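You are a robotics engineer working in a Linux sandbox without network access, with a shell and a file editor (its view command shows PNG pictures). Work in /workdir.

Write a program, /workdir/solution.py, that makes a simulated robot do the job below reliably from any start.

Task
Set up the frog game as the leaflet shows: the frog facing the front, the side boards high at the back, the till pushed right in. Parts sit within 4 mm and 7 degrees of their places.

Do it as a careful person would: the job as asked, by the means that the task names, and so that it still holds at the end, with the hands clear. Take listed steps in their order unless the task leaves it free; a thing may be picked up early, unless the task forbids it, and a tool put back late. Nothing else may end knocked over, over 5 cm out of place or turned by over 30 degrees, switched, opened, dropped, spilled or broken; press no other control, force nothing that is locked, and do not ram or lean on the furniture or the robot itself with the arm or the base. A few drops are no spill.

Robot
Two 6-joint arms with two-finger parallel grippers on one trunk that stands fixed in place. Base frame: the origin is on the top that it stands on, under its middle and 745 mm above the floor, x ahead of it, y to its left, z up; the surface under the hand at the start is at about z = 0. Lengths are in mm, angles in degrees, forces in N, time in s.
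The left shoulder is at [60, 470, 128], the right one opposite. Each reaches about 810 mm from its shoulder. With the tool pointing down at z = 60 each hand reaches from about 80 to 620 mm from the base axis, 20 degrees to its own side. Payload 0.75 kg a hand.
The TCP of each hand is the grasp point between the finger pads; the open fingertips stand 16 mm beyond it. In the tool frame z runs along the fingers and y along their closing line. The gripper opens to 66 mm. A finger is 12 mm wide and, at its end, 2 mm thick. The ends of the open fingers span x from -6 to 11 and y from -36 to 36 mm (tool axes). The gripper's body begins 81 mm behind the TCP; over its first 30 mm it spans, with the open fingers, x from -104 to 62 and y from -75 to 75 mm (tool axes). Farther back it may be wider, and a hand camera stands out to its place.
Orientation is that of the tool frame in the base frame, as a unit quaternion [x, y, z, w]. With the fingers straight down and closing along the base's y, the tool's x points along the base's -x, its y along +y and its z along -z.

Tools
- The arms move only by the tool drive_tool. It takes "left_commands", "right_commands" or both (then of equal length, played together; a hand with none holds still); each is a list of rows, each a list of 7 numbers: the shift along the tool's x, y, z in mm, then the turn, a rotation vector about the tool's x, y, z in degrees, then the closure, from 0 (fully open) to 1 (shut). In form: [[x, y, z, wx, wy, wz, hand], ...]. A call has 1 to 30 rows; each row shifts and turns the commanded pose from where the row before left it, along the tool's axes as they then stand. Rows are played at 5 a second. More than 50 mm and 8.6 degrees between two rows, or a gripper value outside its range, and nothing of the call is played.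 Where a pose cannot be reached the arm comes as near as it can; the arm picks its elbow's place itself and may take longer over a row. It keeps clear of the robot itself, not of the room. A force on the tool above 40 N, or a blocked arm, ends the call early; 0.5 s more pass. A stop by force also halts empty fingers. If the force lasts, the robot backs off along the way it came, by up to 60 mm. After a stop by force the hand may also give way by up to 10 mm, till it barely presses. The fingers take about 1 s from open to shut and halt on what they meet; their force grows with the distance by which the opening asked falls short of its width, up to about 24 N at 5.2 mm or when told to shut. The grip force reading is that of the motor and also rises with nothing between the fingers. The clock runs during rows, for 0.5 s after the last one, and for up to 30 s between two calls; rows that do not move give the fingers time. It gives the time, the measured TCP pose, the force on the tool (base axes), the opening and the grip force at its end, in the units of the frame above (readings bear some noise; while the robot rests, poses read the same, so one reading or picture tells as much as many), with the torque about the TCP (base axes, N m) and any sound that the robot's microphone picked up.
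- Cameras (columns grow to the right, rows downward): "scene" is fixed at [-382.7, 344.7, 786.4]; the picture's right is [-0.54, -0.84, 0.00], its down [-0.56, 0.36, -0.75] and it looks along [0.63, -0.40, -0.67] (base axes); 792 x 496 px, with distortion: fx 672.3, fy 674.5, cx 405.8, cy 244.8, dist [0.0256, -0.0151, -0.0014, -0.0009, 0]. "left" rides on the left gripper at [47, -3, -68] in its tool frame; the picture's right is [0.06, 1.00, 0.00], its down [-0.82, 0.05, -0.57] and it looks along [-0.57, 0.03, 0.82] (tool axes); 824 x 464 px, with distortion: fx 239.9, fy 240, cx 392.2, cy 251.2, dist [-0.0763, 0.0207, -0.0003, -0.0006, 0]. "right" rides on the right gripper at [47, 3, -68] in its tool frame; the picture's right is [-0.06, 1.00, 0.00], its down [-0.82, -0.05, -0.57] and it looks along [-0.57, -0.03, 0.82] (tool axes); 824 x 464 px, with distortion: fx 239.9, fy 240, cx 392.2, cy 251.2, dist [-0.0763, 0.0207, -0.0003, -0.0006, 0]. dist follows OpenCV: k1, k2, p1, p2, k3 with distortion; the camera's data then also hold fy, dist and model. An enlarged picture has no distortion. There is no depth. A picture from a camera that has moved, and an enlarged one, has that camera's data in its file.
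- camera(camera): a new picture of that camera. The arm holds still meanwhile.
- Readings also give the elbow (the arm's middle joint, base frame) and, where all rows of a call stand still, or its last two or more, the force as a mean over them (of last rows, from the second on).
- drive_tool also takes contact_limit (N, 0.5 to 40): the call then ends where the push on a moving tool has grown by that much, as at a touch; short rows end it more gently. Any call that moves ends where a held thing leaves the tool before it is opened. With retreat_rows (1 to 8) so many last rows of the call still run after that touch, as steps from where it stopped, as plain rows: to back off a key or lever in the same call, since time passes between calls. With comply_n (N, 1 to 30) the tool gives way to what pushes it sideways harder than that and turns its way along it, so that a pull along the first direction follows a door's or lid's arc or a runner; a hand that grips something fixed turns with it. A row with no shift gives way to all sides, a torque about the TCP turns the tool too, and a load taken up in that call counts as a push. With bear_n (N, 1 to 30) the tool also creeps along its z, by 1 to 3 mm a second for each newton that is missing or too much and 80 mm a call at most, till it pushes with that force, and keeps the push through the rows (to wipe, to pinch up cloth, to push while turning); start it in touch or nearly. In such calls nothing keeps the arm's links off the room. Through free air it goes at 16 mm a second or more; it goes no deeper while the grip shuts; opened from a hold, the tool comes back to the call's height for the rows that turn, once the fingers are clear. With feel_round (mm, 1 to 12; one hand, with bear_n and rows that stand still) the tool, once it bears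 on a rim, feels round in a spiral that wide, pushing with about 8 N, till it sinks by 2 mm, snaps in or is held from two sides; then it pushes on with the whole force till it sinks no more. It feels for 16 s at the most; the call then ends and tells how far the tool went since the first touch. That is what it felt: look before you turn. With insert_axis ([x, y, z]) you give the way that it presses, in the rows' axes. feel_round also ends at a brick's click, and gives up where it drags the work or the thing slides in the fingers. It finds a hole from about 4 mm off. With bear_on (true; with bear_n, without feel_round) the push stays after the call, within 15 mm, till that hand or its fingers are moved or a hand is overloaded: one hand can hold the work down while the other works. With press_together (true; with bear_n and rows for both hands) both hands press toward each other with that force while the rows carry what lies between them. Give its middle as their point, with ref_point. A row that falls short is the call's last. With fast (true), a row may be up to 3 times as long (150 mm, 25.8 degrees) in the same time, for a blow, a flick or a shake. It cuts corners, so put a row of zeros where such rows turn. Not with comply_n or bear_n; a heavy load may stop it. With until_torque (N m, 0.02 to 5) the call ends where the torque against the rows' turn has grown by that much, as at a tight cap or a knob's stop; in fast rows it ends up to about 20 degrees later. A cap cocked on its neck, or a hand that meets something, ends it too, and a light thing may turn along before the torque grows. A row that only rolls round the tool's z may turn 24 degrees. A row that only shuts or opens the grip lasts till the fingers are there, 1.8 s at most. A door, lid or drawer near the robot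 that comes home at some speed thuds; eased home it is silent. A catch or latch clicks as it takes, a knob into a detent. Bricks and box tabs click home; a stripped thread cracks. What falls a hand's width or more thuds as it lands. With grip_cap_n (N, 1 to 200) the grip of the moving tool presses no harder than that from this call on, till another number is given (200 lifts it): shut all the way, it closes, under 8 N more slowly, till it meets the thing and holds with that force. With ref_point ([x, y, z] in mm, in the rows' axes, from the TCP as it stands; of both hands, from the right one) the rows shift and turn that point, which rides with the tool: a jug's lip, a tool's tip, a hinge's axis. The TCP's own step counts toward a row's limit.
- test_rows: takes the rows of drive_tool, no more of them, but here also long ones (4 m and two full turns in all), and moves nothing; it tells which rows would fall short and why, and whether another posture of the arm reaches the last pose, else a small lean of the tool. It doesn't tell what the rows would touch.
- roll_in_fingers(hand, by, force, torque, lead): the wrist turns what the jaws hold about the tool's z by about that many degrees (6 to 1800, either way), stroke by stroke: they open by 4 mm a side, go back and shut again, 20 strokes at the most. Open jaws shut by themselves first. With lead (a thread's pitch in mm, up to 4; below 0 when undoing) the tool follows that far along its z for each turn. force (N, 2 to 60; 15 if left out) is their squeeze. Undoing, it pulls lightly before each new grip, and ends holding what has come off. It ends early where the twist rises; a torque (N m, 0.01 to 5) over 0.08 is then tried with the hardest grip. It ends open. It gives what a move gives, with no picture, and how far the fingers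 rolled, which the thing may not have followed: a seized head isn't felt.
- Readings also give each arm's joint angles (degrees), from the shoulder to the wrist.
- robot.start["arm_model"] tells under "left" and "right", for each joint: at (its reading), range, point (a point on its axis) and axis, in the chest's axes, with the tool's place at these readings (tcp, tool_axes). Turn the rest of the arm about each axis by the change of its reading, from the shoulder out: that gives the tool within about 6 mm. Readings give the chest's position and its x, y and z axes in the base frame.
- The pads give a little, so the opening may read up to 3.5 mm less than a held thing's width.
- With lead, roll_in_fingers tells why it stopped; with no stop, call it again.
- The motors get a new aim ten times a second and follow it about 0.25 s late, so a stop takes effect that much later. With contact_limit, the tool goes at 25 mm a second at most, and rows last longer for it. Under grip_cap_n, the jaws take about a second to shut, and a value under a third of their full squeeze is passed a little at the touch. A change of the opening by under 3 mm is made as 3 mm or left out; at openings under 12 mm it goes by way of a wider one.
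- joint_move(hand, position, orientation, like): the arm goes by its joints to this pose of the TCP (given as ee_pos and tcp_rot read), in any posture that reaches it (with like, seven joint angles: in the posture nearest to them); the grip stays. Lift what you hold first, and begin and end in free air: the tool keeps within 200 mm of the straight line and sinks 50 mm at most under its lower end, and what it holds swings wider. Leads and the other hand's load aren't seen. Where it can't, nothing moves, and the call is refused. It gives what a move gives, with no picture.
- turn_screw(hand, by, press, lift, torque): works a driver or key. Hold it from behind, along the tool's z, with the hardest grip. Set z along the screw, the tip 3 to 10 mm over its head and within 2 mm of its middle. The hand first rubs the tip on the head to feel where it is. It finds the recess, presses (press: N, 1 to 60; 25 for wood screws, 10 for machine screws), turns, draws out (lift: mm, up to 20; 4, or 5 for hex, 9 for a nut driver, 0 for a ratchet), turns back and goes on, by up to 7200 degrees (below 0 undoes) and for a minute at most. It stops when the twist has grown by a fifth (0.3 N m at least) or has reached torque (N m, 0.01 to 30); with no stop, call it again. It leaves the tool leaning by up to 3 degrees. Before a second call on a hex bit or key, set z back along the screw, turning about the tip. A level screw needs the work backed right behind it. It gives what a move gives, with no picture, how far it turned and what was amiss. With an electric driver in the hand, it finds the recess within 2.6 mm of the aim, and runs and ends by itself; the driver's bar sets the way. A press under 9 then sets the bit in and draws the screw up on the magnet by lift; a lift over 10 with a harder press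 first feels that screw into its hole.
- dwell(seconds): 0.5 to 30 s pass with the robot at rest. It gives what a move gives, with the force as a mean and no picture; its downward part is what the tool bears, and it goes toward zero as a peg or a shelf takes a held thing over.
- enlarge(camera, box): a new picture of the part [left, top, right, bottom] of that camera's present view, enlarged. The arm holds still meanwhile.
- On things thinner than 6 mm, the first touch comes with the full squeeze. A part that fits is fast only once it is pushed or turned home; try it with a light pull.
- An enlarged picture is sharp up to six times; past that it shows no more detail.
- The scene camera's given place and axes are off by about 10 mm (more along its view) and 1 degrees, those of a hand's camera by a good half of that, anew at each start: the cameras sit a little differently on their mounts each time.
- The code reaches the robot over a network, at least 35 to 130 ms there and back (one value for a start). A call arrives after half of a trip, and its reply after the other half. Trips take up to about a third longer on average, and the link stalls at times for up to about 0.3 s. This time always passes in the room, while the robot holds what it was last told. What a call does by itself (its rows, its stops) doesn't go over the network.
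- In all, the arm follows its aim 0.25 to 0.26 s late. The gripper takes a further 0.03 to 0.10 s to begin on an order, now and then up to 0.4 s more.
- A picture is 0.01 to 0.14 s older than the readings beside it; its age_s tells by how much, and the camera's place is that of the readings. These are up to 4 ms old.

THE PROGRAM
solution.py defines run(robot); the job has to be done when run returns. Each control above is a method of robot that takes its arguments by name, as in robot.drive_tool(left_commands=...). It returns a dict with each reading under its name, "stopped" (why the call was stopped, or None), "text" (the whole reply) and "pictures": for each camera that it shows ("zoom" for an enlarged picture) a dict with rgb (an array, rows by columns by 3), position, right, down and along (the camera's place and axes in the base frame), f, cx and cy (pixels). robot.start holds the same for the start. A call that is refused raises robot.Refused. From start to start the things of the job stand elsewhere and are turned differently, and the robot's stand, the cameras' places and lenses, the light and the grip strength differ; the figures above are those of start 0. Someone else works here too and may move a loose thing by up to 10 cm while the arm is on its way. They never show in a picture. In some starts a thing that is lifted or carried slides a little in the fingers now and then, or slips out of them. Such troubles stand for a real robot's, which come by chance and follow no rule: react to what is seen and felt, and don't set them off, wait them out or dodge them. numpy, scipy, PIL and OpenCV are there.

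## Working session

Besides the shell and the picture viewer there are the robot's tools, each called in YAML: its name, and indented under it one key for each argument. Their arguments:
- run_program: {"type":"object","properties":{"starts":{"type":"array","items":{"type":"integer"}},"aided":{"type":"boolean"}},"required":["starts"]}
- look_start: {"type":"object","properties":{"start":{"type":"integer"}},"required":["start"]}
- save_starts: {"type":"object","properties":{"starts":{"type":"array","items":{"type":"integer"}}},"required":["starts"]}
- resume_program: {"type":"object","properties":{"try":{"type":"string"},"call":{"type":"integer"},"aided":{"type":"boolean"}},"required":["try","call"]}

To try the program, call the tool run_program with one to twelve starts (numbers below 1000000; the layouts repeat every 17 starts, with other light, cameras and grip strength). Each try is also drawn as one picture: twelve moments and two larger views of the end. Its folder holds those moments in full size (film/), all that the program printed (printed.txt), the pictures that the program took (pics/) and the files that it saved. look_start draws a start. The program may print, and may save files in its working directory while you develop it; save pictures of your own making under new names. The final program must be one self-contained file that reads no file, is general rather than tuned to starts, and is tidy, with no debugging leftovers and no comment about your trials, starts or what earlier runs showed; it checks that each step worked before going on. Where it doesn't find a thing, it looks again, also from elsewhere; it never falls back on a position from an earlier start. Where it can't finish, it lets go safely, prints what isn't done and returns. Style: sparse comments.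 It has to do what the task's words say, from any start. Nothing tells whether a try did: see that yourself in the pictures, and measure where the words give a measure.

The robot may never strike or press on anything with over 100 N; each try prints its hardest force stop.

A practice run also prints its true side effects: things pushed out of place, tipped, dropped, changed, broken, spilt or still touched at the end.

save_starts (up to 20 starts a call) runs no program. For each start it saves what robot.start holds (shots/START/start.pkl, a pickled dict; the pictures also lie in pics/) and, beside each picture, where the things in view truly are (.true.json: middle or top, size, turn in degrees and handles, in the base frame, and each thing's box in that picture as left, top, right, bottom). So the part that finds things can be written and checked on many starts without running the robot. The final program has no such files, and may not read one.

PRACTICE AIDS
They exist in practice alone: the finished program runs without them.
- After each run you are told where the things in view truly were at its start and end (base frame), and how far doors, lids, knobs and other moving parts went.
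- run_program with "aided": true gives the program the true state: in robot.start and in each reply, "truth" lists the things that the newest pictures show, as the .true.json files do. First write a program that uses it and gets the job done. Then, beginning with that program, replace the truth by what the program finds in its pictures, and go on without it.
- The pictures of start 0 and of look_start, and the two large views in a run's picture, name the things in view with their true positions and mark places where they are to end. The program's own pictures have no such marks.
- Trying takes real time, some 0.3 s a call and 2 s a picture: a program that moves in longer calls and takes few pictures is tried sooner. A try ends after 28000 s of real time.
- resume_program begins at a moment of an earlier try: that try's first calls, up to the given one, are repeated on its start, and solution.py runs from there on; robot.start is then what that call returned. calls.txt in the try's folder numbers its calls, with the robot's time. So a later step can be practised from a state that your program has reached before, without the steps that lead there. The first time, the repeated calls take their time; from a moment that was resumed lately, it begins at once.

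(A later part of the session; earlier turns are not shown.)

```bash
cd /workdir; cat src/e_arm.py src/f_calibrate.py; cat dev/rec.py dev/summ.py
```

```text
# ---------------------------------------------------------------- the arms

JOINTS = [0, 1, 3, 4, 5, 6]
OPEN, WRIST = 66.0, (0, 0, -200)


class Trouble(Exception):
    """A step has not worked."""


class Arm:
    """One arm. Its poses are the true ones: the read joint angles plus calibrated offsets."""

    def __init__(self, robot, hand):
        start, model = robot.start, robot.start["arm_model"][hand]
        self.robot, self.hand, self.side = robot, hand, 1 if hand == "left" else -1
        chest = from_axes(start["chest position"], start["chest axes"])
        self.links, last = [], np.eye(4)
        for j in JOINTS:
            axis = Rotation.align_vectors([model["axis"][j]], [[0, 0, 1]])[0].as_matrix()
            joint = chest @ pose(model["point"][j], axis)
            self.links.append(inv(last) @ joint @ flat(0, 0, -model["at"][j]))
            last = joint
        self.links = np.array(self.links + [inv(last) @ chest @ from_axes(model["tcp"], model["tool_axes"])])
        self.shoulder, self.outward = apply(chest, model["point"][1]), turn(x=180 * (self.links[4, 2, 3] < 0))
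        self.home, self.limits = np.array(model["at"])[JOINTS], np.array(model["range"])[JOINTS]
        self.misreadings = [Frame(np.eye(4), [1e-3] * 5 + [2.5]) for _ in JOINTS]
        self.offsets, self.bias, self.lead = np.zeros(6), np.zeros(6), np.zeros(6)
        self.opening, self.command, self.berth = OPEN, None, down(230, 340 * self.side, 240)
        self.held, self.grasp, self.hold = None, None, None
        self.read(start)
        self.aim = self.q
        self.mount = Frame(inv(self.T) @ camera_pose(start["pictures"][hand]), (5, 0.6))

    def frames(self, q):
        turns = np.tile(np.eye(4), (7, 1, 1))
        c, s = np.cos(np.radians(q)), np.sin(np.radians(q))
        turns[:6, 0, 0], turns[:6, 0, 1], turns[:6, 1, 0], turns[:6, 1, 1] = c, -s, s, c
        F = self.links @ turns
        for k in range(1, 7):
            F[k] = F[k - 1] @ F[k]
        return F

    def fk(self, q):
        return self.frames(q)[-1]

    def ik(self, T):
        """Sets joint after joint: three bring the wrist to its place and three turn the tool."""
        q, wrist = self.home.copy(), apply(T, WRIST) - self.shoulder
        for joint in (0, 2, 1, 3, 4, 5) * 2:
            F = self.frames(q)
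            have, want = apply(F[6], WRIST) - self.shoulder, wrist
            if joint == 2:
                upper, fore = norm(F[2, :3, 3] - self.shoulder), norm(F[2, :3, 3] - self.shoulder - have)
                bend = lambda v: np.arccos(np.clip((v @ v - upper ** 2 - fore ** 2) / (2 * upper * fore), -1, 1))
                q[2] += np.degrees(bend(want) - bend(have))
                continue
            if joint == 3:
                have, want = F[4, :3, 2], np.cross(F[4, :3, 3] - F[3, :3, 3], T[:3, 2])
            elif joint > 3:
                have, want = (G[:3, 2 if joint == 4 else 0] for G in (F[6], T))
            (a, b, _), (c, d, _) = have @ F[joint, :3, :3], want @ F[joint, :3, :3]
            q[joint] = wrap(q[joint] + np.degrees(np.arctan2(a * d - b * c, a * c + b * d)))
        return q

    def stretch(self, T):
        return norm(apply(T, WRIST) - self.shoulder)

    def spans(self, T):
        """Whether the arm is neither stretched nor cramped with the tool at T."""
        return self.stretch(T) < 598 and norm((apply(T, [WRIST, (0, 0, 0)]) - self.shoulder)[:, :2]).min() > 120

    def solve(self, T):
        """The joint angles for a pose, or None where the arm doesn't reach it with ease."""
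        if self.spans(T):
            q = self.ik(T)
            if q[4] > 15 and (np.abs(q - self.offsets - self.limits.mean(1)) < np.ptp(self.limits, axis=1) / 2 - 4).all():
                return q

    def strain(self, poses):
        """A cost that grows as any of the poses comes near the arm's limits; inf beyond them."""
        angles = [self.solve(T) for T in poses]
        if any(q is None for q in angles):
            return np.inf
        roll = max(abs(q[5]) for q in angles)
        return 0.01 * roll + max(roll - 160, 0) + 0.7 * max(max(map(self.stretch, poses)) - 572, 0)

    def bearing(self, p):
        d = p[:2] - self.shoulder[:2]
        return np.degrees(np.arctan2(d[1], d[0]))

    def gaze(self, target, distance, yaw, lean=0.0):
        """The pose that has the target in the clear part of the picture. At yaw 0 it looks out along the arm."""
        bearing = self.bearing(target)
        T = down(0, 0, 0, bearing + self.side * yaw, lean)
        T = shift(*(target - apply(T, np.array([47, 0, -68]) + distance * np.array([-0.24, 0, 0.97])))) @ T
        for _ in range(12):
            if self.spans(T):
                break
            T = shift(*apply(flat(0, 0, bearing), (-15, 0, 0))) @ T
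        return T

    def read(self, reply):
        value = lambda name: reply[f"{self.hand}_{name}"]
        tool = pose(value("ee_pos"), Rotation.from_quat(value("tcp_rot")).as_matrix())
        self.q = self.ik(tool) + self.offsets
        self.T, self.width, self.force = self.fk(self.q), value("width"), np.array(value("contact_force"))

    def adopt_calibration(self):
        change = np.array([to_vec(f.T)[5] for f in self.misreadings]) - self.offsets
        self.offsets, self.aim, self.q = self.offsets + change, self.aim + change, self.q + change
        self.T = self.fk(self.q)

    def chain(self):
        """The frames that lead to the tool, with each joint's offset free."""
        frames = []
        for link, angle, misreading in zip(self.links, self.q - self.offsets, self.misreadings):
            frames += [Frame(link @ flat(0, 0, angle)), misreading]
        return frames + [Frame(self.links[-1])]

    def order(self, q):
        """The pose to command for these joint angles, allowing for the joints' sag and friction."""
        F = self.frames(q)
        load = np.array([0.7, 0.95, 0.45]) @ np.cross(F[1, :3, 2], F[[2, 4, 6], :3, 3] - F[1, :3, 3])[:, 2]
        sag = np.array([0, -0.00142 * load, 0.4, 0, 0, 0])
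        friction = np.array([0.13, 0.2 + 0.0007 * abs(load), 0.38, 0.11, 0.16, 0.19])
        return self.fk(q - self.offsets - sag + self.bias + self.lead * friction)

    def anchor(self):
        """Rows are steps from the commanded pose, so that pose has to be set outright first."""
        self.aim, self.lead, self.bias = self.q, np.zeros(6), np.zeros(6)
        self.command = self.order(self.aim)
        try:
            self.read(self.robot.joint_move(hand=self.hand, position=self.command[:3, 3].tolist(),
                                            orientation=Rotation.from_matrix(self.command[:3, :3]).as_quat().tolist()))
        except self.robot.Refused:
            self.command = self.fk(self.q - self.offsets)

    def play(self, path):
        """Runs through joint angles, a row each."""
        rows = []
        for q in path:
            self.lead, self.aim = np.clip(self.lead + 10 * (q - self.aim), -1, 1), q
            step = inv(self.command) @ self.order(q)
            size = to_vec(step)
            for left in range(int(max(norm(size[:3]) / 45, norm(size[3:]) / 8)) + 1, 0, -1):
                row = to_vec(step) / left
                step, self.command = inv(to_pose(row)) @ step, self.command @ to_pose(row)
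                rows.append(row.tolist() + [float(1 - self.opening / OPEN)])
        for k in range(0, len(rows), 30):
            reply = self.robot.drive_tool(**{self.hand + "_commands": rows[k:k + 30]})
            self.read(reply)
            if reply["stopped"] or "out of reach" in reply["text"]:
                self.anchor()
                raise Trouble(f"the {self.hand} arm was stopped: {reply['stopped'] or 'out of reach'}")
        if self.held and not self.holds():
            raise Trouble(f"the {self.held.name} has slipped out of the fingers")

    def holds(self):
        return max(self.grasp.width - 6, 0.8) < self.width < self.grasp.width + 3

    def reach(self, goal):
        q = self.solve(goal)
        if q is None:
            raise Trouble(f"the {self.hand} arm does not reach")
        return q

    def line(self, goal, step, start=None):
        """Joint angles along a straight line of the TCP, starting and ending gently."""
        a, b = self.aim if start is None else start, self.reach(goal)
        p, d = self.fk(a)[:3, 3], goal[:3, 3] - self.fk(a)[:3, 3]
        n = int(1.5 * max(norm(d), 5 * np.abs(b - a).max()) / step) + 1
        shares = 0.5 - 0.5 * np.cos(np.pi * np.arange(1, n + 1) / n)
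        return [self.ik(pose(p + s * d, self.fk(a + s * (b - a))[:3, :3])) for s in shares] + [b]

    def sweep(self, a, b, step):
        """Joint angles straight from a to b, starting and ending gently."""
        n = int(1.5 * max(norm(self.fk(a)[:3, 3] - self.fk(b)[:3, 3]), 5 * np.abs(b - a).max()) / step) + 1
        return [a + s * (b - a) for s in 0.5 - 0.5 * np.cos(np.pi * np.arange(1, n + 1) / n)]

    def go(self, goal, step=35):
        self.play(self.line(goal, step))

    def approach(self, goal, points=((0, 0, 0),), tolerance=1.7):
        """Comes down to the goal, again and again, learning the joints' sag, till points of the tool are in place."""
        # Every joint moves on the way down, so friction always holds it back by the same amount.
        high = self.reach(shift(z=20) @ goal) + [0.6, 0, 0, 0.6, 0, 0.6]
        for attempt in range(4):
            if attempt:
                self.bias = self.bias + 0.7 * (self.aim - self.q)
            self.play(self.line(self.fk(high), 20) + self.line(goal, 6, high))
            miss = apply(self.T, points) - apply(goal, points)
            log("  approach", miss.ravel())
            if norm(miss[:, :2]).max() < tolerance and np.abs(miss[:, 2]).max() < 2:
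                break

    def grip(self, opening):
        self.opening = opening
        self.play([self.aim] * 7)

    def rise(self, height):
        """Draws the tool back upwards, as far as it reaches."""
        goals = [above(self.fk(self.aim), h) for h in (height, 0.7 * height, 0.4 * height)]
        self.go(next((T for T in goals if self.solve(T) is not None), goals[0]), 15)

    def hand_points(self, opening):
        return np.vstack([HAND] + [(FINGER + (0, opening / 2, 0)) * (1, s, 1) for s in (-1, 1)])

    def body(self):
        """Points on the hand, and on what it holds, in the tool's frame."""
        points = self.hand_points(max(self.width, self.opening))
        return np.vstack([points, apply(self.hold, self.held.model.skin)]) if self.held else points

    def points(self, q, body):
        """The body's points and the forearm's, in the base frame."""
        F = self.frames(q)
        return np.vstack([apply(F[6], body), apply(F[3] @ self.outward, SLEEVE)])

    def things(self, q=None):
        """The hand, the forearm and the load as models with their poses."""
        F = self.frames(self.q if q is None else q)
        things = [(BODY, F[6]), (finger_model(round(self.width)), F[6]), (FOREARM, F[3] @ self.outward)]
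        return things + ([(self.held.model, F[6] @ self.hold)] if self.held else [])

    def look(self):
        self.read(self.robot.dwell(seconds=0.5))
        picture = self.robot.camera(camera=self.hand)["pictures"][self.hand]
        view = View(picture, [Frame(self.T, (0.7, 0.15)), Frame(self.mount.T)])
        view.add(finger_model(self.width), view.chain[:1], fitted=False)
        view.balance()
        return view


# ---------------------------------------------------------------- calibration

ON_TABLE, ANYHOW = (30, 30, 0.4, 0.15, 0.15, 20), (30, 30, 15, 20, 20, 20)


def best_fit(views, frame, starts, reaches, most=150, loyalty=0.0):
    """Fits from each start of one frame and keeps the best, or the first. Returns the share of edge points met."""
    frames = {f for v in views for f in v.chain + [f for _, chain, _ in v.things for f in chain]}
    before, results = {f: f.T for f in frames}, []
    for T in starts:
        for f in frames:
            f.T = before[f]
        frame.T = frame.prior = T
        met = fit(views, reaches, most).values()
        share = sum(share * n for share, n in met) / (sum(n for _, n in met) + 10)
        results.append((share + (0 if results else loyalty), share, {f: f.T for f in frames}))
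    _, share, poses = max(results, key=lambda r: r[0])
    for f in frames:
        f.T = poses[f]
    frame.prior = frame.T
    return share


def measure(views, model, T, sigma, reaches=(12, 8, 4, 3, 2), most=200):
    """Fits one model from the pose T. Returns the share of its edge points met, and its pose."""
    frame = Frame(shift(*apply(T, model.middle)), sigma)
    chain = [frame, Frame(inv(frame.T) @ T)]
    met = best_fit([view.add(model, chain) for view in views], frame, [frame.T], reaches, most)
    for view in views:
        view.things.pop()
    return met, chained(chain)


def spot(views, model, rests, yaws, allowed, sigma):
    """The pose at which the pictures show the model, or None."""
    finders, tried, found = [Finder(view, model) for view in views], [], []
    for cover, T in sorted([g for f in finders for g in f.guesses(rests, yaws, allowed)], key=lambda g: -g[0]):
        apart = lambda other: norm(apply(T, model.points) - apply(other, model.points)).mean()
        if cover > 0.08 and len(tried) < 10 * len(views) and all(apart(other) > 6 for other in tried):
            tried.append(T)
            met, T = measure(views, model, T, sigma, (20, 12, 8, 4, 3, 2) if sigma is ANYHOW else (12, 8, 4, 3, 2))
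            found.append((np.mean([f.slide(T, 1)[0] for f in finders]) + 2 * met, T))
    found.sort(key=lambda f: -f[0])
    log("  spot", [(round(float(s), 2), T[:3, 3].round(), round(yaw_of(T)), round(tilt_of(T))) for s, T in found[:4]])
    if found and found[0][0] > 1.55:
        best, T = found[0]
        rivals = [score for score, other in found if norm(apply(T, model.middle) - apply(other, model.middle)) < 20
                  and model.mismatch(inv(T) @ other) > 7]
        return T if best > max(rivals, default=0) + 0.15 else None


def calibrate_mount(arm):
    """Finds where the camera really sits, from the fingers in its picture."""
    view = View(arm.robot.start["pictures"][arm.hand], [arm.mount]).add(finger_model(arm.width), [])
    starts = [shift(*d) @ arm.mount.T for d in np.vstack([np.zeros(3), 8 * np.eye(3), -8 * np.eye(3)])]
    if best_fit([view], arm.mount, starts, (30, 20, 12, 8, 5, 3, 2)) < 0.6:
        raise Trouble(f"the {arm.hand} camera does not show its fingers")


def find_cabinet(arm):
    for target in ((210, 0), (280, 40 * arm.side), (180, 120 * arm.side), (330, 150 * arm.side)):
        arm.go(arm.gaze(np.r_[target, TOP], 300, 120, 10))
        view = arm.look()
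        guesses = [T for _, T in Finder(view, CABINET).guesses([np.eye(4)], range(0, 360, 15), seeds=1)[:6]]
        cabinet = Frame(np.eye(4), (30, 4))
        view.add(CABINET, [cabinet])
        if guesses and best_fit([view], cabinet, guesses + [T @ turn(z=180) for T in guesses], (25, 15, 10, 6, 3, 2)) > 0.55:
            return cabinet.T
    raise Trouble("the cabinet was not found")


def calibrate(arms):
    """Finds the joints' offsets from many views of the cabinet. Returns the cabinet's pose."""
    cabinet, views = None, []
    for arm in arms:
        calibrate_mount(arm)
        arm.anchor()
        arm.go(arm.berth)
    for arm in arms:
        if cabinet is None:
            T = find_cabinet(arm)
            cabinet = Frame(flat(*T[:2, 3], yaw_of(T)), (1e3, 1e3, 0.3, 0.05, 0.05, 1e3))
        own = []
        for distance, yaw, lean, opening in ((280, 120, 10, 66), (190, 70, 10, 20), (200, 0, -10, 66),
                                            (260, -30, -35, 10), (200, -80, 0, 66), (190, 150, -10, 40)):
            goal = arm.gaze(apply(cabinet.T, (0, 0, TOP)), distance, yaw, lean)
            if arm.solve(goal) is None:
                continue
            arm.opening = opening
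            arm.go(goal)
            arm.grip(opening)
            view = arm.look()
            slack = Frame(np.eye(4), (30, 4))
            tool = arm.chain() + [slack]
            view.chain = [Frame(arm.T), slack, Frame(arm.mount.T)]
            view.things = [(view.things[0][0], view.chain[:2], False), (CABINET, [Frame(cabinet.T)], True)]
            starts = [shift(*d) for d in ((0, 0, 0), (20, 0, 0), (-20, 0, 0), (0, 20, 0), (0, -20, 0))]
            share = best_fit([view], slack, starts, (25, 15, 10, 6, 3, 2))
            if share > 0.55:
                slack.prior, slack.sigma = np.eye(4), np.repeat((0.3, 0.08), 3)
                view.chain = tool + [arm.mount]
                view.things = [(view.things[0][0], tool, True), (CABINET, [cabinet], True)]
                own.append(view)
                fit(views + own, (3, 2), 200)
                for a in arms:
                    a.adopt_calibration()
        if len(own) < 3:
            raise Trouble(f"the {arm.hand} camera could not be calibrated")
        views += own
        arm.go(arm.berth)
    fit(views, (3, 2, 2))
    for arm in arms:
        arm.adopt_calibration()
        log(arm.hand, arm.offsets)
    log("slack", np.array([to_vec(v.chain[-2].T) for v in views]).std(0))
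    return cabinet.T


"""development recorder: patches fg with logging"""
from vz import *
import fg, time
T0=[0]; LOG=[]; SHOTS=[]; MOVES=[]
def log(*a):
    with open('log.txt','a') as f: print(*[np.round(x,2) if isinstance(x,(float,np.floating)) else x for x in a],file=f)
fg.log=log
_look=fg.Arm.look; _play=fg.Arm.play; TAG=['']
def look(self,*a,**k):
    v=_look(self,*a,**k)
    SHOTS.append(dict(tag=TAG[0],hand=self.hand,q=self.q-self.offsets,T=self.T,mount=self.mount.T,width=self.width,truth=self.robot.last.get('truth'),n=self.robot.n))
    v.n=self.robot.n
    return v
def play(self,path):
    try: _play(self,path)
    except fg.Trouble as t:
        log('STOP',self.robot.n,self.hand,t,'|',' '.join(l for l in self.robot.lastdrive['text'].split('\n') if not l.startswith(('left_','right_','chest')))[:300]); raise
    finally:
        MOVES.append((self.hand,self.robot.n,self.aim.copy(),self.q.copy(),self.bias.copy(),self.lead.copy(),self.force))
fg.Arm.look=look; fg.Arm.play=play
class Spy:
    def __init__(s,r): s._r=r; s.start=r.start; s.Refused=r.Refused; s.n=0; s.last=r.start
    def __getattr__(s,k):
        f=getattr(s._r,k)
        def g(**kw):
            s.n+=1; s.last=f(**kw)
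            if k=='drive_tool': s.lastdrive=s.last
            if 't' in s.last: T0[0]=s.last['t']
            return s.last
        return g
def dump(**k): pickle.dump(dict(shots=SHOTS,moves=MOVES,**k),open('data.pkl','wb'))

def show(v,tag):
    os.makedirs('v',exist_ok=True); im=draw(v,1,most=500); cv2.imwrite(f'v/{v.n:03d}_{tag}.jpg',im[...,::-1],[1,88])
    log('   [',v.n,tag,'] t',T0[0])
import os
fg.show=show
def main(robot):
    t0=time.time(); robot=Spy(robot); G=[]; init=fg.Game.__init__; fg.Game.__init__=lambda s,r:(G.append(s),init(s,r))[1]
    try: fg.run(robot)
    except Exception:
        import traceback; log(traceback.format_exc()); raise
    finally:
        g=G[0]; dump(C=g.cabinet,start={k:v for k,v in robot.start.items() if k!='pictures'},offsets={a.hand:a.offsets for a in (g.left,g.right)},mounts={a.hand:a.mount.T for a in (g.left,g.right)})
        print(round(time.time()-t0),'s real')
"""summary of a run: python summ.py 023"""
import sys,glob,re,pickle,numpy as np
sys.path.insert(0,'/workdir/dev')
for run in sorted(glob.glob(f'/workdir/runs/{sys.argv[1]}_*'),key=lambda r:int(r.split('start')[1])):
    L=open(run+'/log.txt').read(); out=[]; cur='';n=''
    for l in L.split('\n'):
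        if l.startswith('====='): cur=l[6:]
        elif l.startswith('   ['): n=l.split()[1]
        elif l.startswith(('TROUBLE','FORCED')): out.append(f'\n    {cur}@{n}: '+re.sub(r'stopped in row|; the comm.*|\(the read.*|the |arm was stopped:|\((left|right) hand\)','',l)[:100])
        elif l.startswith('set down') and 'till' not in l: out.append('\n    '+l)
        elif l.startswith(('Traceback','cabinet moved')): out.append(' | '+l[:60])
    P=open(run+'/printed.txt').read().strip().split('\n')
    print(run.split('start')[1],f'(L{int(run.split("start")[1])%17})',[l for l in P if l.startswith(('Not in','The frog game'))],re.findall(r'\] t ([\d.]+)',L)[-1:],*out)
```

```bash
cd /workdir/dev; python summ.py 023; cat ../tools/ed.py
```

```text
500 (L7) ['The frog game is set up.'] ['882.7']  | cabinet moved [16.26 23.91  0.04  0.   -0.08 11.34]
501 (L8) ['The frog game is set up.'] ['1251.0'] 
    till@411: TROUBLE right   8 : held thing left tool 
    till@478: TROUBLE till is not where it was  | cabinet moved [14.68 19.57 -0.11  0.01  0.05 10.12]
502 (L9) ['The frog game is set up.'] ['1212.7'] 
    left side board@542: TROUBLE left side board does not go in  | cabinet moved [18.38 28.83  0.41  0.08  0.13 13.58]
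503 (L10) ['The frog game is set up.'] ['1636.1'] 
    right side board@366: TROUBLE right side board does not go in 
    right side board@421: TROUBLE right side board does not go in 
    right side board@477: TROUBLE right side board does not go in 
    right side board@538: TROUBLE right side board does not go in 
    right side board@604: TROUBLE right side board does not go in 
    set down right side board 42 [ 310.79 -438.49   51.26] 
    till@774: TROUBLE till does not go in  | cabinet moved [16.48 25.57 -0.06  0.01  0.03 12.45]
504 (L11) ['The frog game is set up.'] ['988.4']  | cabinet moved [ 6.76  9.51  0.2   0.03 -0.01  4.39]
505 (L12) ['The frog game is set up.'] ['1019.0']  | cabinet moved [19.41 28.27 -0.08 -0.01 -0.04 13.39]
506 (L13) ['The frog game is set up.'] ['1266.3'] 
    right side board@384: TROUBLE right side board does not go in 
    right side board@457: TROUBLE right side board does not go in 
    right side board@514: TROUBLE right side board does not go in  | cabinet moved [16.65 26.18 -0.46 -0.01 -0.04 12.14]
507 (L14) ['The frog game is set up.'] ['1271.0'] 
    left bridge@175: TROUBLE left bridge is not where it should be 
    set down left bridge 0 [ 320.23 -306.71   31.76] 
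    right bridge@374: TROUBLE right bridge does not go in 
    right bridge@374: TROUBLE2 left arm does not reach 
    right bridge@374: TROUBLE2 left arm does not reach 
    right bridge@374: TROUBLE2 left arm does not reach  | cabinet moved [23.18 34.71  0.15  0.11 -0.05 16.77]
508 (L15) ['The frog game is set up.'] ['905.1'] 
    till@446: TROUBLE till is not where it was  | cabinet moved [15.15 22.89  0.09 -0.    0.   10.89]
509 (L16) ['The frog game is set up.'] ['1827.6'] 
    back board@449: TROUBLE back board does not go in 
    back board@581: TROUBLE back board does not go in 
    back board@688: TROUBLE back board does not go in 
    till@952: TROUBLE till is not where it was 
    till@1009: TROUBLE till is not where it was 
    till@1027: TROUBLE right arm has no free way 
    till@1047: TROUBLE right arm has no free way  | cabinet moved [12.95 16.87 -0.56 -0.04 -0.07  8.06]
510 (L0) ['The frog game is set up.'] ['901.9']  | cabinet moved [22.05 32.57  0.07  0.02  0.02 15.83]
511 (L1) ['The frog game is set up.'] ['902.0']  | cabinet moved [17.05 22.67 -0.22  0.01 -0.06 10.88]
def sub(path,old,new,count=1):
    path='/workdir/src/'+path; s=open(path).read(); assert old in s,(path,old); open(path,'w').write(s.replace(old,new,count))
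def between(path,a,b,new):
    path='/workdir/src/'+path; s=open(path).read(); i=s.index(a); j=s.index(b,i) if b else len(s); open(path,'w').write(s[:i]+new+s[j:])
```

```bash
cd /workdir/runs/023_start503; awk '/===== right side board/{f=1} /===== left side board/{f=0} f' log.txt | grep -v "route\|approach\|watch" | cut -c1-170 | head -120
```

```text
===== right side board
plan right side board 128.99 left [67.69  0.   63.17] [ 0. 15.  0.] 6
refit right side board 0.96 [-0.12  0.39  0.05 -0.14 -0.    0.28]
   [ 282 refit ] t 494.6
refit right side board 0.94 [ 0.31  0.3  -0.   -0.03  0.   -0.3 ]
   [ 285 refit ] t 498.2
grasp off [ 0.8  -0.18  0.58  0.08  0.17  0.04] width 4.8
meeting [210.   0. 160.] 90.0 0.0
sight [(0.89, 158), (0.82, 431), (0.67, 33)] cab [ 0.1   0.11 -0.91 -0.16] slip [-0.54  0.59  0.22 -2.04  0.1  -0.58]
   [ 293 sight ] t 522.5
   [ 295 sight ] t 522.5
sight [(0.84, 161), (0.84, 432), (0.73, 37)] cab [ 0.1  -0.13  0.05 -0.02] slip [-0.17  0.08  0.1  -0.14 -0.09 -0.12]
   [ 298 sight ] t 526.4
   [ 300 sight ] t 526.4
plan right side board 13.37 right [ 7.21  0.   54.61] [  0. -40.   0.] 6
grasp off [-0.87  1.    0.12 -0.1  -0.25  0.11] width 4.9
===== right side board
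sight [(0.93, 108), (0.62, 350), (0.71, 35)] cab [ 1.04 -0.39 -0.22  0.07] slip [-1.18  0.06 -3.81  0.49  0.36  0.12]
   [ 313 sight ] t 565.7
   [ 315 sight ] t 565.7
sight [(0.92, 114), (0.67, 393), (0.78, 40)] cab [-0.21  0.11  0.28  0.09] slip [ 0.14  0.06  0.05 -0.24 -0.21  0.06]
   [ 319 sight ] t 573.2
   [ 321 sight ] t 573.2
lined up [-0.09 -0.26 -0.84 -0.03  0.74  0.14]
sight [(0.9, 120), (0.88, 441), (0.76, 42)] cab [ 1.1   0.17  0.35 -0.13] slip [ 0.62 -1.46  1.37  3.14 -0.35 -1.55]
   [ 324 sight ] t 577.5
   [ 326 sight ] t 577.5
step [ 1.83 -1.89 -2.84  1.93 -4.41 -0.95] [0.4 0.8 2.9]
sight [(0.89, 118), (0.9, 434), (0.79, 38)] cab [-0.15  0.1  -0.4   0.  ] slip [ 0.08 -0.17 -0.09  0.38  0.36 -0.24]
   [ 330 sight ] t 584.1
   [ 332 sight ] t 584.1
lined up [ 0.46 -0.17  0.4   0.43 -1.11 -0.06]
sight [(0.9, 106), (0.85, 372), (0.81, 37)] cab [-0.03 -0.4   0.17  0.1 ] slip [ 0.48  0.03 -0.13  0.27 -0.87  0.23]
   [ 335 sight ] t 588.6
   [ 337 sight ] t 588.6
step [ 1.89  1.83  0.3   2.13 -0.11  4.71] [-1.2 -0.5  6.8]
sight [(0.94, 113), (0.86, 382), (0.87, 38)] cab [-0.11  0.29 -0.04 -0.03] slip [-0.88 -0.06  0.37 -0.24 -0.52 -0.24]
   [ 342 sight ] t 597.6
   [ 344 sight ] t 597.6
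lined up [ 1.26 -1.58 -0.97  1.37 -0.57  0.78]
sight [(0.91, 115), (0.85, 381), (0.76, 38)] cab [ 0.07 -0.17 -0.14  0.02] slip [ 0.59 -0.07 -0.29  0.09  0.04 -0.12]
   [ 348 sight ] t 605.0
   [ 350 sight ] t 605.0
lined up [-1.08 -0.12 -0.73 -1.1  -0.09 -0.94]
sight [(0.92, 110), (0.88, 382), (0.77, 44)] cab [ 0.33 -0.11  0.11 -0.12] slip [ 0.19 -0.    0.07  0.23 -0.88  0.04]
   [ 353 sight ] t 609.2
   [ 355 sight ] t 609.2
step [1.64 1.08 1.04 1.87 1.12 4.86] [-1.8  1.3  6.8]
sight [(0.91, 116), (0.87, 382), (0.79, 43)] cab [-0.51 -0.05  0.04  0.07] slip [-0.18 -0.03 -0.05 -0.07 -0.28 -0.11]
   [ 359 sight ] t 615.7
   [ 361 sight ] t 615.7
lined up [-0.58 -0.67 -0.74 -0.55 -0.39 -0.19]
sight [(0.9, 112), (0.89, 388), (0.8, 45)] cab [ 0.16  0.32  0.2  -0.12] slip [ 0.41  0.   -0.03  0.25 -0.55  0.03]
   [ 364 sight ] t 620.0
   [ 366 sight ] t 620.0
step [1.3  1.33 1.09 1.52 1.33 4.65] [-2.1 -0.1  6.2]
TROUBLE the right side board does not go in
===== right side board
sight [(0.95, 108), (0.9, 347), (0.81, 27)] cab [-1.04 -0.05 -0.58  0.14] slip [ 0.03 -0.03 -0.09 -0.29 -0.28 -0.01]
   [ 376 sight ] t 643.4
   [ 378 sight ] t 643.4
sight [(0.92, 115), (0.9, 396), (0.88, 40)] cab [ 0.84 -0.06  0.46 -0.08] slip [ 0.05 -0.07  0.02  0.2  -0.01 -0.12]
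   [ 381 sight ] t 648.2
   [ 383 sight ] t 648.2
lined up [ 0.08  1.23 -0.38  0.04  0.63 -0.9 ]
sight [(0.89, 115), (0.89, 395), (0.81, 43)] cab [-0.05  0.07  0.23 -0.02] slip [ 0.1   0.05 -0.05  0.26 -0.51  0.12]
   [ 386 sight ] t 652.5
   [ 388 sight ] t 652.5
step [1.57 2.   1.93 1.72 0.72 4.29] [-1.5 -0.2  7.3]
sight [(0.91, 113), (0.91, 401), (0.76, 37)] cab [-0.   -0.2  -0.15  0.1 ] slip [-0.13 -0.08  0.09  0.   -0.35 -0.16]
   [ 392 sight ] t 659.0
   [ 394 sight ] t 659.0
lined up [-0.22 -0.37 -0.34 -0.21  0.07 -0.16]
sight [(0.93, 110), (0.89, 402), (0.81, 42)] cab [ 0.27 -0.1   0.24  0.08] slip [ 0.18  0.07 -0.18 -0.01 -0.56  0.12]
   [ 397 sight ] t 663.3
   [ 399 sight ] t 663.3
step [1.49 1.44 1.29 1.68 1.33 4.5 ] [-1.  -0.6  6.9]
sight [(0.92, 109), (0.88, 398), (0.84, 37)] cab [-0.1   0.06 -0.22 -0.03] slip [-0.15 -0.04  0.06 -0.01 -0.42 -0.11]
   [ 403 sight ] t 669.7
   [ 405 sight ] t 669.7
lined up [ 0.48  0.31 -0.34  0.53  0.2   0.5 ]
sight [(0.91, 110), (0.9, 395), (0.79, 43)] cab [-0.01  0.4  -0.06 -0.08] slip [ 0.12  0.06  0.03 -0.01 -0.24  0.13]
   [ 408 sight ] t 674.0
   [ 410 sight ] t 674.0
step [2.17 1.55 1.58 2.35 0.99 4.51] [-1.2 -0.1  6.8]
sight [(0.96, 101), (0.9, 400), (0.81, 36)] cab [-0.05 -0.34 -0.11 -0.  ] slip [ 0.12 -0.07 -0.04  0.03 -0.23 -0.14]
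   [ 414 sight ] t 680.6
   [ 416 sight ] t 680.6
lined up [ 0.24 -0.27 -1.48  0.3  -0.18 -0.55]
sight [(0.94, 110), (0.9, 402), (0.85, 40)] cab [ 0.52  0.3   0.32 -0.02] slip [-0.02  0.03 -0.03  0.09 -1.29  0.01]
   [ 419 sight ] t 685.0
   [ 421 sight ] t 685.0
step [ 2.72  2.03 -0.98  3.02  1.35  4.66] [-0.9  0.7  5.7]
TROUBLE the right side board does not go in
===== right side board
sight [(0.92, 109), (0.92, 365), (0.9, 31)] cab [-1.44 -0.22 -0.66  0.01] slip [ 0.26  0.02 -0.11 -0.37 -0.36  0.05]
   [ 431 sight ] t 708.0
   [ 433 sight ] t 708.0
sight [(0.93, 101), (0.91, 404), (0.87, 38)] cab [0.74 0.07 0.3  0.06] slip [-0.16 -0.05  0.05  0.17  0.01 -0.11]
   [ 436 sight ] t 712.9
   [ 438 sight ] t 712.9
lined up [-0.35  0.99 -0.51 -0.4   0.98 -1.09]
sight [(0.95, 101), (0.92, 406), (0.7, 40)] cab [ 0.34  0.08  0.22 -0.09] slip [-0.01  0.03  0.02  0.17 -0.87  0.1 ]
   [ 441 sight ] t 717.5
   [ 443 sight ] t 717.5
step [1.89 2.65 1.02 2.11 2.02 4.77] [-1.8 -0.1  7.4]
sight [(0.92, 106), (0.92, 406), (0.73, 37)] cab [-0.56  0.05  0.22  0.04] slip [-0.22 -0.06  0.07 -0.04 -0.28 -0.1 ]
   [ 448 sight ] t 726.4
   [ 450 sight ] t 726.4
lined up [ 0.01 -0.92 -1.07  0.04 -0.34 -0.6 ]
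sight [(0.9, 101), (0.9, 410), (0.82, 39)] cab [ 0.79 -0.15 -0.28 -0.02] slip [ 0.21  0.07 -0.09  0.18 -1.42  0.13]
   [ 453 sight ] t 730.8
   [ 455 sight ] t 730.8
step [ 2.24  1.89 -1.07  2.54  1.12  4.66] [-1.6 -0.8  6.2]
sight [(0.91, 102), (0.91, 413), (0.87, 31)] cab [-0.58  0.14  0.41  0.02] slip [-0.1  -0.05 -0.13 -0.1  -0.26 -0.14]
   [ 459 sight ] t 737.6
   [ 461 sight ] t 737.6
lined up [-0.22 -0.88 -0.56 -0.22 -0.45 -0.6 ]
sight [(0.92, 106), (0.91, 419), (0.65, 34)] cab [ 0.36  0.03  0.06 -0.02] slip [ 0.35  0.02  0.09  0.07 -1.03  0.07]
   [ 464 sight ] t 741.9
```

```bash
cd /workdir/runs; for s in 506:"right side" 502:"left side" 509:"back board" 507:"right bridge" 503:till; do n=${s%%:*}; p=${s#*:}; echo "#### $n $p"; awk -v p="===== $p" '/^=====/{f=index($0,p)==1} f' 023_start$n/log.txt | grep "^lined\|^step\|TROUBLE\|^plan\|^sits" | cut -c1-100 | sed 's/  */ /g' | head -44; done
```

```text
#### 506 right side
plan right side board 128.94 left [67.69 0. 63.17] [ 0. 15. 0.] 6
plan right side board 13.4 right [ 7.21 0. 54.61] [ 0. -40. 0.] 6
lined up [-0.18 0.04 0.86 -0.28 0.36 -0.47]
step [ 1.25 -1.53 -0.32 1.19 -2.44 -1.08] [ 0.1 -1. 1.1]
step [-2.62 -0.71 -0.04 -2.7 -2.28 -1.04] [-1.6 6.8 -0.8]
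step [-1.08 -0.98 3.95 -1.32 -1.31 -5.05] [ 0.8 -0.2 0.6]
lined up [ 0.04 -1.77 -0.2 0.01 0.17 -0.43]
lined up [ 0.69 -0.89 -0.05 0.65 -0.54 -0.63]
step [ 2.03 0.14 -0.53 2.35 -0.34 5.54] [-1. -0.9 5.3]
lined up [ 0. -0.3 -0.54 0.07 0.03 0.45]
step [ 2.3 0.6 -0.9 2.62 0.17 5.38] [-0.7 -0.3 6. ]
lined up [ 0.37 -0.65 -1.45 0.49 -0.31 0.48]
step [ 1.84 0.85 -2.08 2.2 0.86 5.42] [-2.3 1.7 4.7]
TROUBLE the right side board does not go in
lined up [ 0.16 -0.38 -0.21 0.1 -0.18 -0.96]
step [ 2.67 1. -1.37 3.01 0.74 5.28] [-1.3 0.8 6. ]
lined up [ 1.5 -0.5 -0.56 1.62 -0.46 1.25]
lined up [-0.18 0.32 -0.17 -0.21 0.66 -0.66]
step [ 1.65 -0.13 -1.16 1.66 -2.71 -0.76] [ 0.4 -1. 3.8]
step [-2.41 1.19 0. -2.36 -0.43 0.91] [-1.8 3.3 -1.8]
step [-2.59 -0.92 8.96 -3.45 -1.7 -8.27] [ 0.9 -1.2 2.1]
lined up [ 0.27 -1.11 -1.26 0.37 0.02 0.37]
step [ 2.32 0.31 -0.33 2.62 0.84 5.48] [-2. 0.1 6.3]
lined up [ 0.91 -0.85 -1.53 1.11 -0.01 1.75]
step [ 1.74 1.21 -4.39 2.14 0.71 5.46] [-1.3 -1.8 4.6]
TROUBLE the right side board does not go in
lined up [ 0.11 0.5 -0.03 0.06 0.84 -0.62]
step [ 2.24 0.93 -1.82 2.59 -0.08 5.22] [-1.2 0.2 6.5]
lined up [ 1.03 -0.23 -0.79 1.17 0.3 1.36]
step [ 3. 0.18 -2.57 3.37 0.53 5.28] [-0.5 -0.6 4.3]
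lined up [ 0.22 0.51 -0.1 0.31 -0.09 1.19]
step [ 1.44 1.55 -3.42 1.82 -0.1 5.31] [-0.3 -1.2 3.7]
lined up [-0.2 -0.02 -1.04 -0.13 0.51 0.05]
step [ 2.63 0.98 -2.23 2.99 0.89 5.39] [-0.6 0.9 5. ]
TROUBLE the right side board does not go in
lined up [-0.81 0.8 1.39 -0.93 1.11 -0.25]
lined up [ 0.78 0.46 -0.29 0.78 0.11 -0.28]
step [ 1.79 0.94 -4.1 2.19 0.26 5.61] [-1. 0.8 5.7]
lined up [ 0.52 -1.08 -0.72 0.64 0.27 1.13]
step [ 0.33 -0.99 -1.49 0.38 -1.91 -0.7 ] [0.4 1.8 3. ]
step [-2.41 1.27 -0.28 -2.38 -0.85 0.48] [-4.2 -8.2 -0.6]
step [-0.54 -0.65 0.37 -0.54 -1.31 -0.07] [1.6 5.5 0.7]
step [-0.05 0.05 3.86 -0.11 -0.55 -0.37] [ 0.1 -0.7 9. ]
sits right side board [-0.01 -0.38 1.31 0.04 -0.42 -2.51]
#### 502 left side
plan left side board 1.4 left [11. 0. 51.] [0. 0. 0.] 6
lined up [-0.44 -0.42 0.03 -0.45 0.15 -0.07]
step [-0.35 0.1 0.33 -0.31 0.31 0.95] [ 0.5 -1.5 2.4]
step [-1.71 0.03 0.27 -1.69 0.23 0.58] [-3. 7.6 -2.2]
step [-0.2 -0.34 0.8 -0.2 0.72 0.71] [ 2.9 -9. 0.8]
step [-1.8 -1.03 4.18 -1.9 -0.93 -1.71] [ 0.9 -1.8 11.9]
lined up [ 1.03 1.18 -0.79 1.33 0.95 4.59]
lined up [-0.51 0.51 -0.13 -0.45 -0.17 0.77]
step [-0.12 -0.12 -0.23 -0.04 0.11 0.88] [ 0.3 -1. 2.3]
step [-1.73 -0.66 0.39 -1.69 0.06 1.05] [-3.7 6.1 -1.8]
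step [-1.62 0.49 1.13 -1.63 0.2 0.35] [ 2.8 -8.3 0.9]
step [-1.87 -0.97 4.04 -1.98 -1.08 -1.9 ] [ 0.8 0. 10.5]
lined up [ 1.93 0.24 -1.43 2.2 1.14 3.32]
lined up [-0.81 -0.62 0.61 -0.81 -0.4 0.58]
step [ 0.52 -0.9 0.29 0.59 1.04 1.42] [ 0. -1. 2.5]
step [-1.88 -1.58 -0.8 -1.82 0.15 0.34] [-4. 9.2 -2.8]
step [-2.42 0.45 10.91 -3.25 0.39 -5.96] [ 2. -7.2 0.6]
lined up [-0.69 -0.3 -0.4 -0.67 0.36 -0.17]
step [-0.47 1.01 -0.08 -0.42 0.17 0.74] [-0.4 -1.4 3. ]
step [-1.96 0.14 -0.44 -1.96 0.29 -0.44] [-2.7 7.1 -2.9]
step [-4.53 0.18 10.65 -5.4 0.74 -6.55] [ 2.1 -8.5 0.4]
TROUBLE the left side board does not go in
lined up [ 0.22 0.22 -0.18 0.19 0.09 -0.64]
step [-0.98 -0.29 0.52 -0.94 0.15 1.1 ] [ 1. -0.6 3.5]
step [-2.17 -0.56 -0.57 -2.15 0.32 -0.33] [-2.1 4.8 0. ]
step [-1.57 -0.91 11.08 -2.71 1.23 -8.59] [ 3.3 -8.1 3.2]
lined up [ 0.22 -0.66 1.69 0.09 -0.35 -0.05]
step [ 0.19 -0.58 0.51 0.16 0.66 0.21] [ 0.7 -0.6 2.7]
step [-2.04 -0.27 -0.28 -2.06 0.72 -0.47] [-2.4 8.8 -1.1]
step [-0.34 0.69 0.33 -0.36 0.7 -2.46] [-0.1 -0.7 3.1]
step [ 1.01 -0.2 -0.67 1. -0.44 1.02] [-0.4 1.2 9.5]
sits left side board [-0.86 0.7 0.81 -0.08 0.69 0.14]
#### 509 back board
plan back board 10.73 left [ -0.55 0. 106.05] [ -46.59 -0. -173.87] 6
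lined up [ 1.22 -1.01 -1.14 1.27 -0.67 -0.08]
lined up [ 0.55 -1. 0.7 0.52 -1.58 0.09]
lined up [ 1.15 -0.52 -1.44 1.2 -0.3 -0.57]
step [-0.29 -0.33 0.59 -0.33 0.27 -0.17] [ 5.6 -11. 0.9]
step [-2.02 1.29 -0.93 -2.04 1.31 -1.16] [ 6.6 -13.2 1. ]
step [-1.29 0.31 0.94 -1.3 0.57 -1.06] [-4.7 9.7 -3.5]
step [-0.97 0.22 4.45 -0.98 0.78 2.62] [ 2.3 -2.8 10.5]
lined up [ 1.01 -1.12 -0.9 1.05 -1.06 -0.13]
lined up [ 0.52 -0.31 1.29 0.49 -0.62 0.79]
step [ 2.12 -1.87 -0.12 2.12 0.83 0.21] [ 6.4 -11.8 1.7]
step [-2.17 2.54 3.66 -2.41 0.41 -0.23] [ 6.7 -14.3 1.1]
lined up [-0.46 -0.14 -0.64 -0.47 -0.1 -0.89]
step [ 0.07 -0.9 0.11 0.07 0.37 0.25] [ 5.8 -11.4 1.4]
step [-2.02 1.51 0.19 -2.09 0.4 -1.09] [ 6.5 -13.8 0.1]
step [-1.91 0.34 -0.67 -1.92 0.46 -1.31] [-3.8 8.3 -2.4]
step [-1.03 0.87 4.45 -1.03 1.06 2.83] [ 1.4 0.3 10. ]
lined up [ 1.23 -1.43 -0.37 1.3 -1.08 1.06]
lined up [ 0.36 0.37 -2.46 0.36 0.21 -2.4 ]
step [ 0.51 -1.56 -1.23 0.52 0.66 -0.92] [ 5.7 -10.8 0.7]
step [-2.29 1.45 -1.28 -2.37 0.62 -2.58] [ 7.2 -14.1 0.4]
step [-0.86 1.1 -1.75 -0.87 0.59 -3.17] [-4.4 9.6 -3.5]
step [-1.04 0.66 4.41 -1.05 0.76 2.73] [-1.9 5.2 6.7]
TROUBLE the back board does not go in
lined up [ 0.59 0.28 -0.03 0.56 -0.22 -0.55]
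step [-0.29 -1.97 3.56 -0.34 0.51 2.82] [ 4.8 -10.5 2.4]
step [-2.28 0.7 -0.09 -2.38 0.49 -1.8 ] [ 6.1 -12. 0.2]
step [-0.99 0.33 -0.11 -0.99 0.56 -0.91] [-5.9 10.8 -4. ]
step [-1.01 0.71 4.92 -1.03 1.38 2.49] [ 0.7 1.7 10. ]
lined up [ 1.53 0.46 -0.48 1.61 -0.6 1.25]
lined up [-0.31 -1.07 -1.29 -0.29 -0.2 -1.01]
step [-1.29 0.1 1.39 -1.33 0.31 0.72] [ 5.2 -10.7 0. ]
step [-2.09 0.8 -0.21 -2.2 0.88 -2.24] [ 6.8 -14.9 1.3]
step [-1.44 0.54 1.44 -1.45 0.64 -1.16] [-4.5 9.3 -3.7]
step [-1.04 0.34 4.8 -1.05 0.93 2.51] [ 0.8 0. 10.9]
lined up [ 0.85 -0.86 -0.21 0.95 -1.1 1.84]
lined up [ 0.75 -0.49 1.23 0.76 -0.51 1.46]
step [ 1.04 -1.78 0.89 1.02 0.75 0.74] [ 5. -10.7 0.5]
step [-2.03 2.33 1.33 -2.13 1.01 -0.43] [ 3.8 -9.7 0.3]
step [-0.54 0.47 0.32 -0.55 0.84 -1.49] [-5.4 9.7 -3.6]
step [-1.09 0.02 4.67 -1.1 0.78 2.92] [-4.8 7.2 3. ]
lined up [ 1.93 1.3 -0.58 2.09 0.28 3.3 ]
lined up [-0.42 -0.26 -3.02 -0.41 -0.35 -2.86]
lined up [-0.55 0.35 0.58 -0.59 -0.97 -0.09]
#### 507 right bridge
plan right bridge 3.84 right [ 3.35 0. 35.26] [ 0. -10. 0.] 18
lined up [ 0.42 0.03 -0.34 0.42 -0. -0.44]
step [ 4.69 -0.63 -2.37 3.45 -1.2 9.55] [-0.3 -2.6 10.3]
lined up [-2.55 0.39 7.22 -3.7 -0.57 -4.21]
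lined up [ 0.2 0.3 -0.79 0.2 0.83 -0.67]
step [ 6.08 0.85 -8.89 3.68 1.15 7.63] [ 0.3 -0.2 2.2]
lined up [-1.57 0.35 8.33 -3.07 -0.13 -4.78]
lined up [ 1.03 0.81 -1.86 0.97 1.11 0.77]
lined up [-0.64 -0.53 -0.06 -0.64 -0.18 -0.52]
step [ 4.35 -0.37 -5.34 2.94 0.48 7.37] [-0.1 1. 3.2]
lined up [-2.42 -0.02 8.01 -3.89 -0.83 -4.93]
lined up [-0.81 -0.3 0.55 -0.81 -0.27 0.25]
step [ 0.29 0.42 0.44 0.28 0.63 -0.08] [0.1 1. 3.4]
step [1.44 0.21 4.68 1.38 0.56 2.01] [-0.5 2. 8.8]
TROUBLE the right bridge does not go in
TROUBLE2 the left arm does not reach
TROUBLE2 the left arm does not reach
TROUBLE2 the left arm does not reach
lined up [-0.05 0.04 0.05 -0.05 -0.19 -0.33]
step [ 4.86 -0.22 -6.05 2.94 0.39 8.75] [0. 1. 3.2]
lined up [-2.06 0.46 8.73 -3.67 -0.03 -4.84]
lined up [ 0.48 -0.11 -0.71 0.48 0.36 -0.46]
step [ 0.4 -0.08 -1.54 0.39 0.09 -0.29] [0.4 2.1 2.9]
step [ 1.22 -0.3 1.92 1.22 -0.16 2.03] [-1.9 -5.5 2.6]
sits right bridge [-0.68 0.07 0.23 -0.68 0.37 0.03]
#### 503 till
plan till 110.01 right [-23. -4. 34.] [ -0. -0. -180.] 8
plan till 29.79 right [23. -4. 34.] [0. 0. 0.] 8
lined up [ 1.05 -0.48 -0.25 1.05 -0.25 -0.11]
step [ 0.2 -8.18 -0.57 0.2 -7.33 0.2 ] [ -2.9 -10.6 -0.2]
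lined up [ 0.03 -0.35 0.27 0.03 -0.06 0.3 ]
step [-0.08 -7.86 -0.81 -0.08 -6.91 -0.23] [ -4.8 -12.4 0.5]
lined up [ 1.47 -1.75 -4.16 1.45 -1.09 -2.03]
lined up [-0.19 0.1 -0.48 -0.19 0.32 -0.34]
step [ -6.23 -13.39 -2.74 -6.35 -8.58 -2.35] [-4.1 -9.2 -0.6]
lined up [ 0.96 0.5 -0.6 0.95 0.52 0.02]
step [-0.09 -9.28 -1.42 -0.09 -8.36 -1.12] [ -5. -14. 1.1]
TROUBLE the till does not go in
plan till 29.24 right [23. -4. 34.] [0. 0. 0.] 8
lined up [ 1.15 -0.65 -1.08 1.15 0.01 -1.03]
lined up [ 0.54 -0.48 -0.59 0.54 -0.67 -0.37]
step [ 0.47 -8.89 -3.04 0.44 -7.32 -1.33] [ -3.5 -12.5 -0.1]
lined up [ 2. -0.77 -2.09 2. -0.82 -1.7 ]
lined up [ 0.2 -0.38 -0.55 0.2 -0.54 -0.87]
step [-1.54 -9.04 -0.96 -1.54 -8.07 -1.28] [ -5.1 -13.2 2.2]
lined up [ 0.92 -0.48 -0.83 0.92 -0.23 -0.48]
step [-0.86 -8.4 -2.81 -0.87 -7.55 -1.94] [ -3.6 -11.2 2.2]
lined up [0.89 0.59 1.18 0.89 0.29 0.62]
step [-1.06 -0.19 0.12 -1.07 -0.39 -0.5 ] [-0.1 -6.8 -0.8]
step [-0.61 1.01 -0.2 -0.61 0.69 0.2 ] [-0.7 -6.3 -1. ]
sits till [0.95 0.35 0.71 0.95 0.43 0.08]
```

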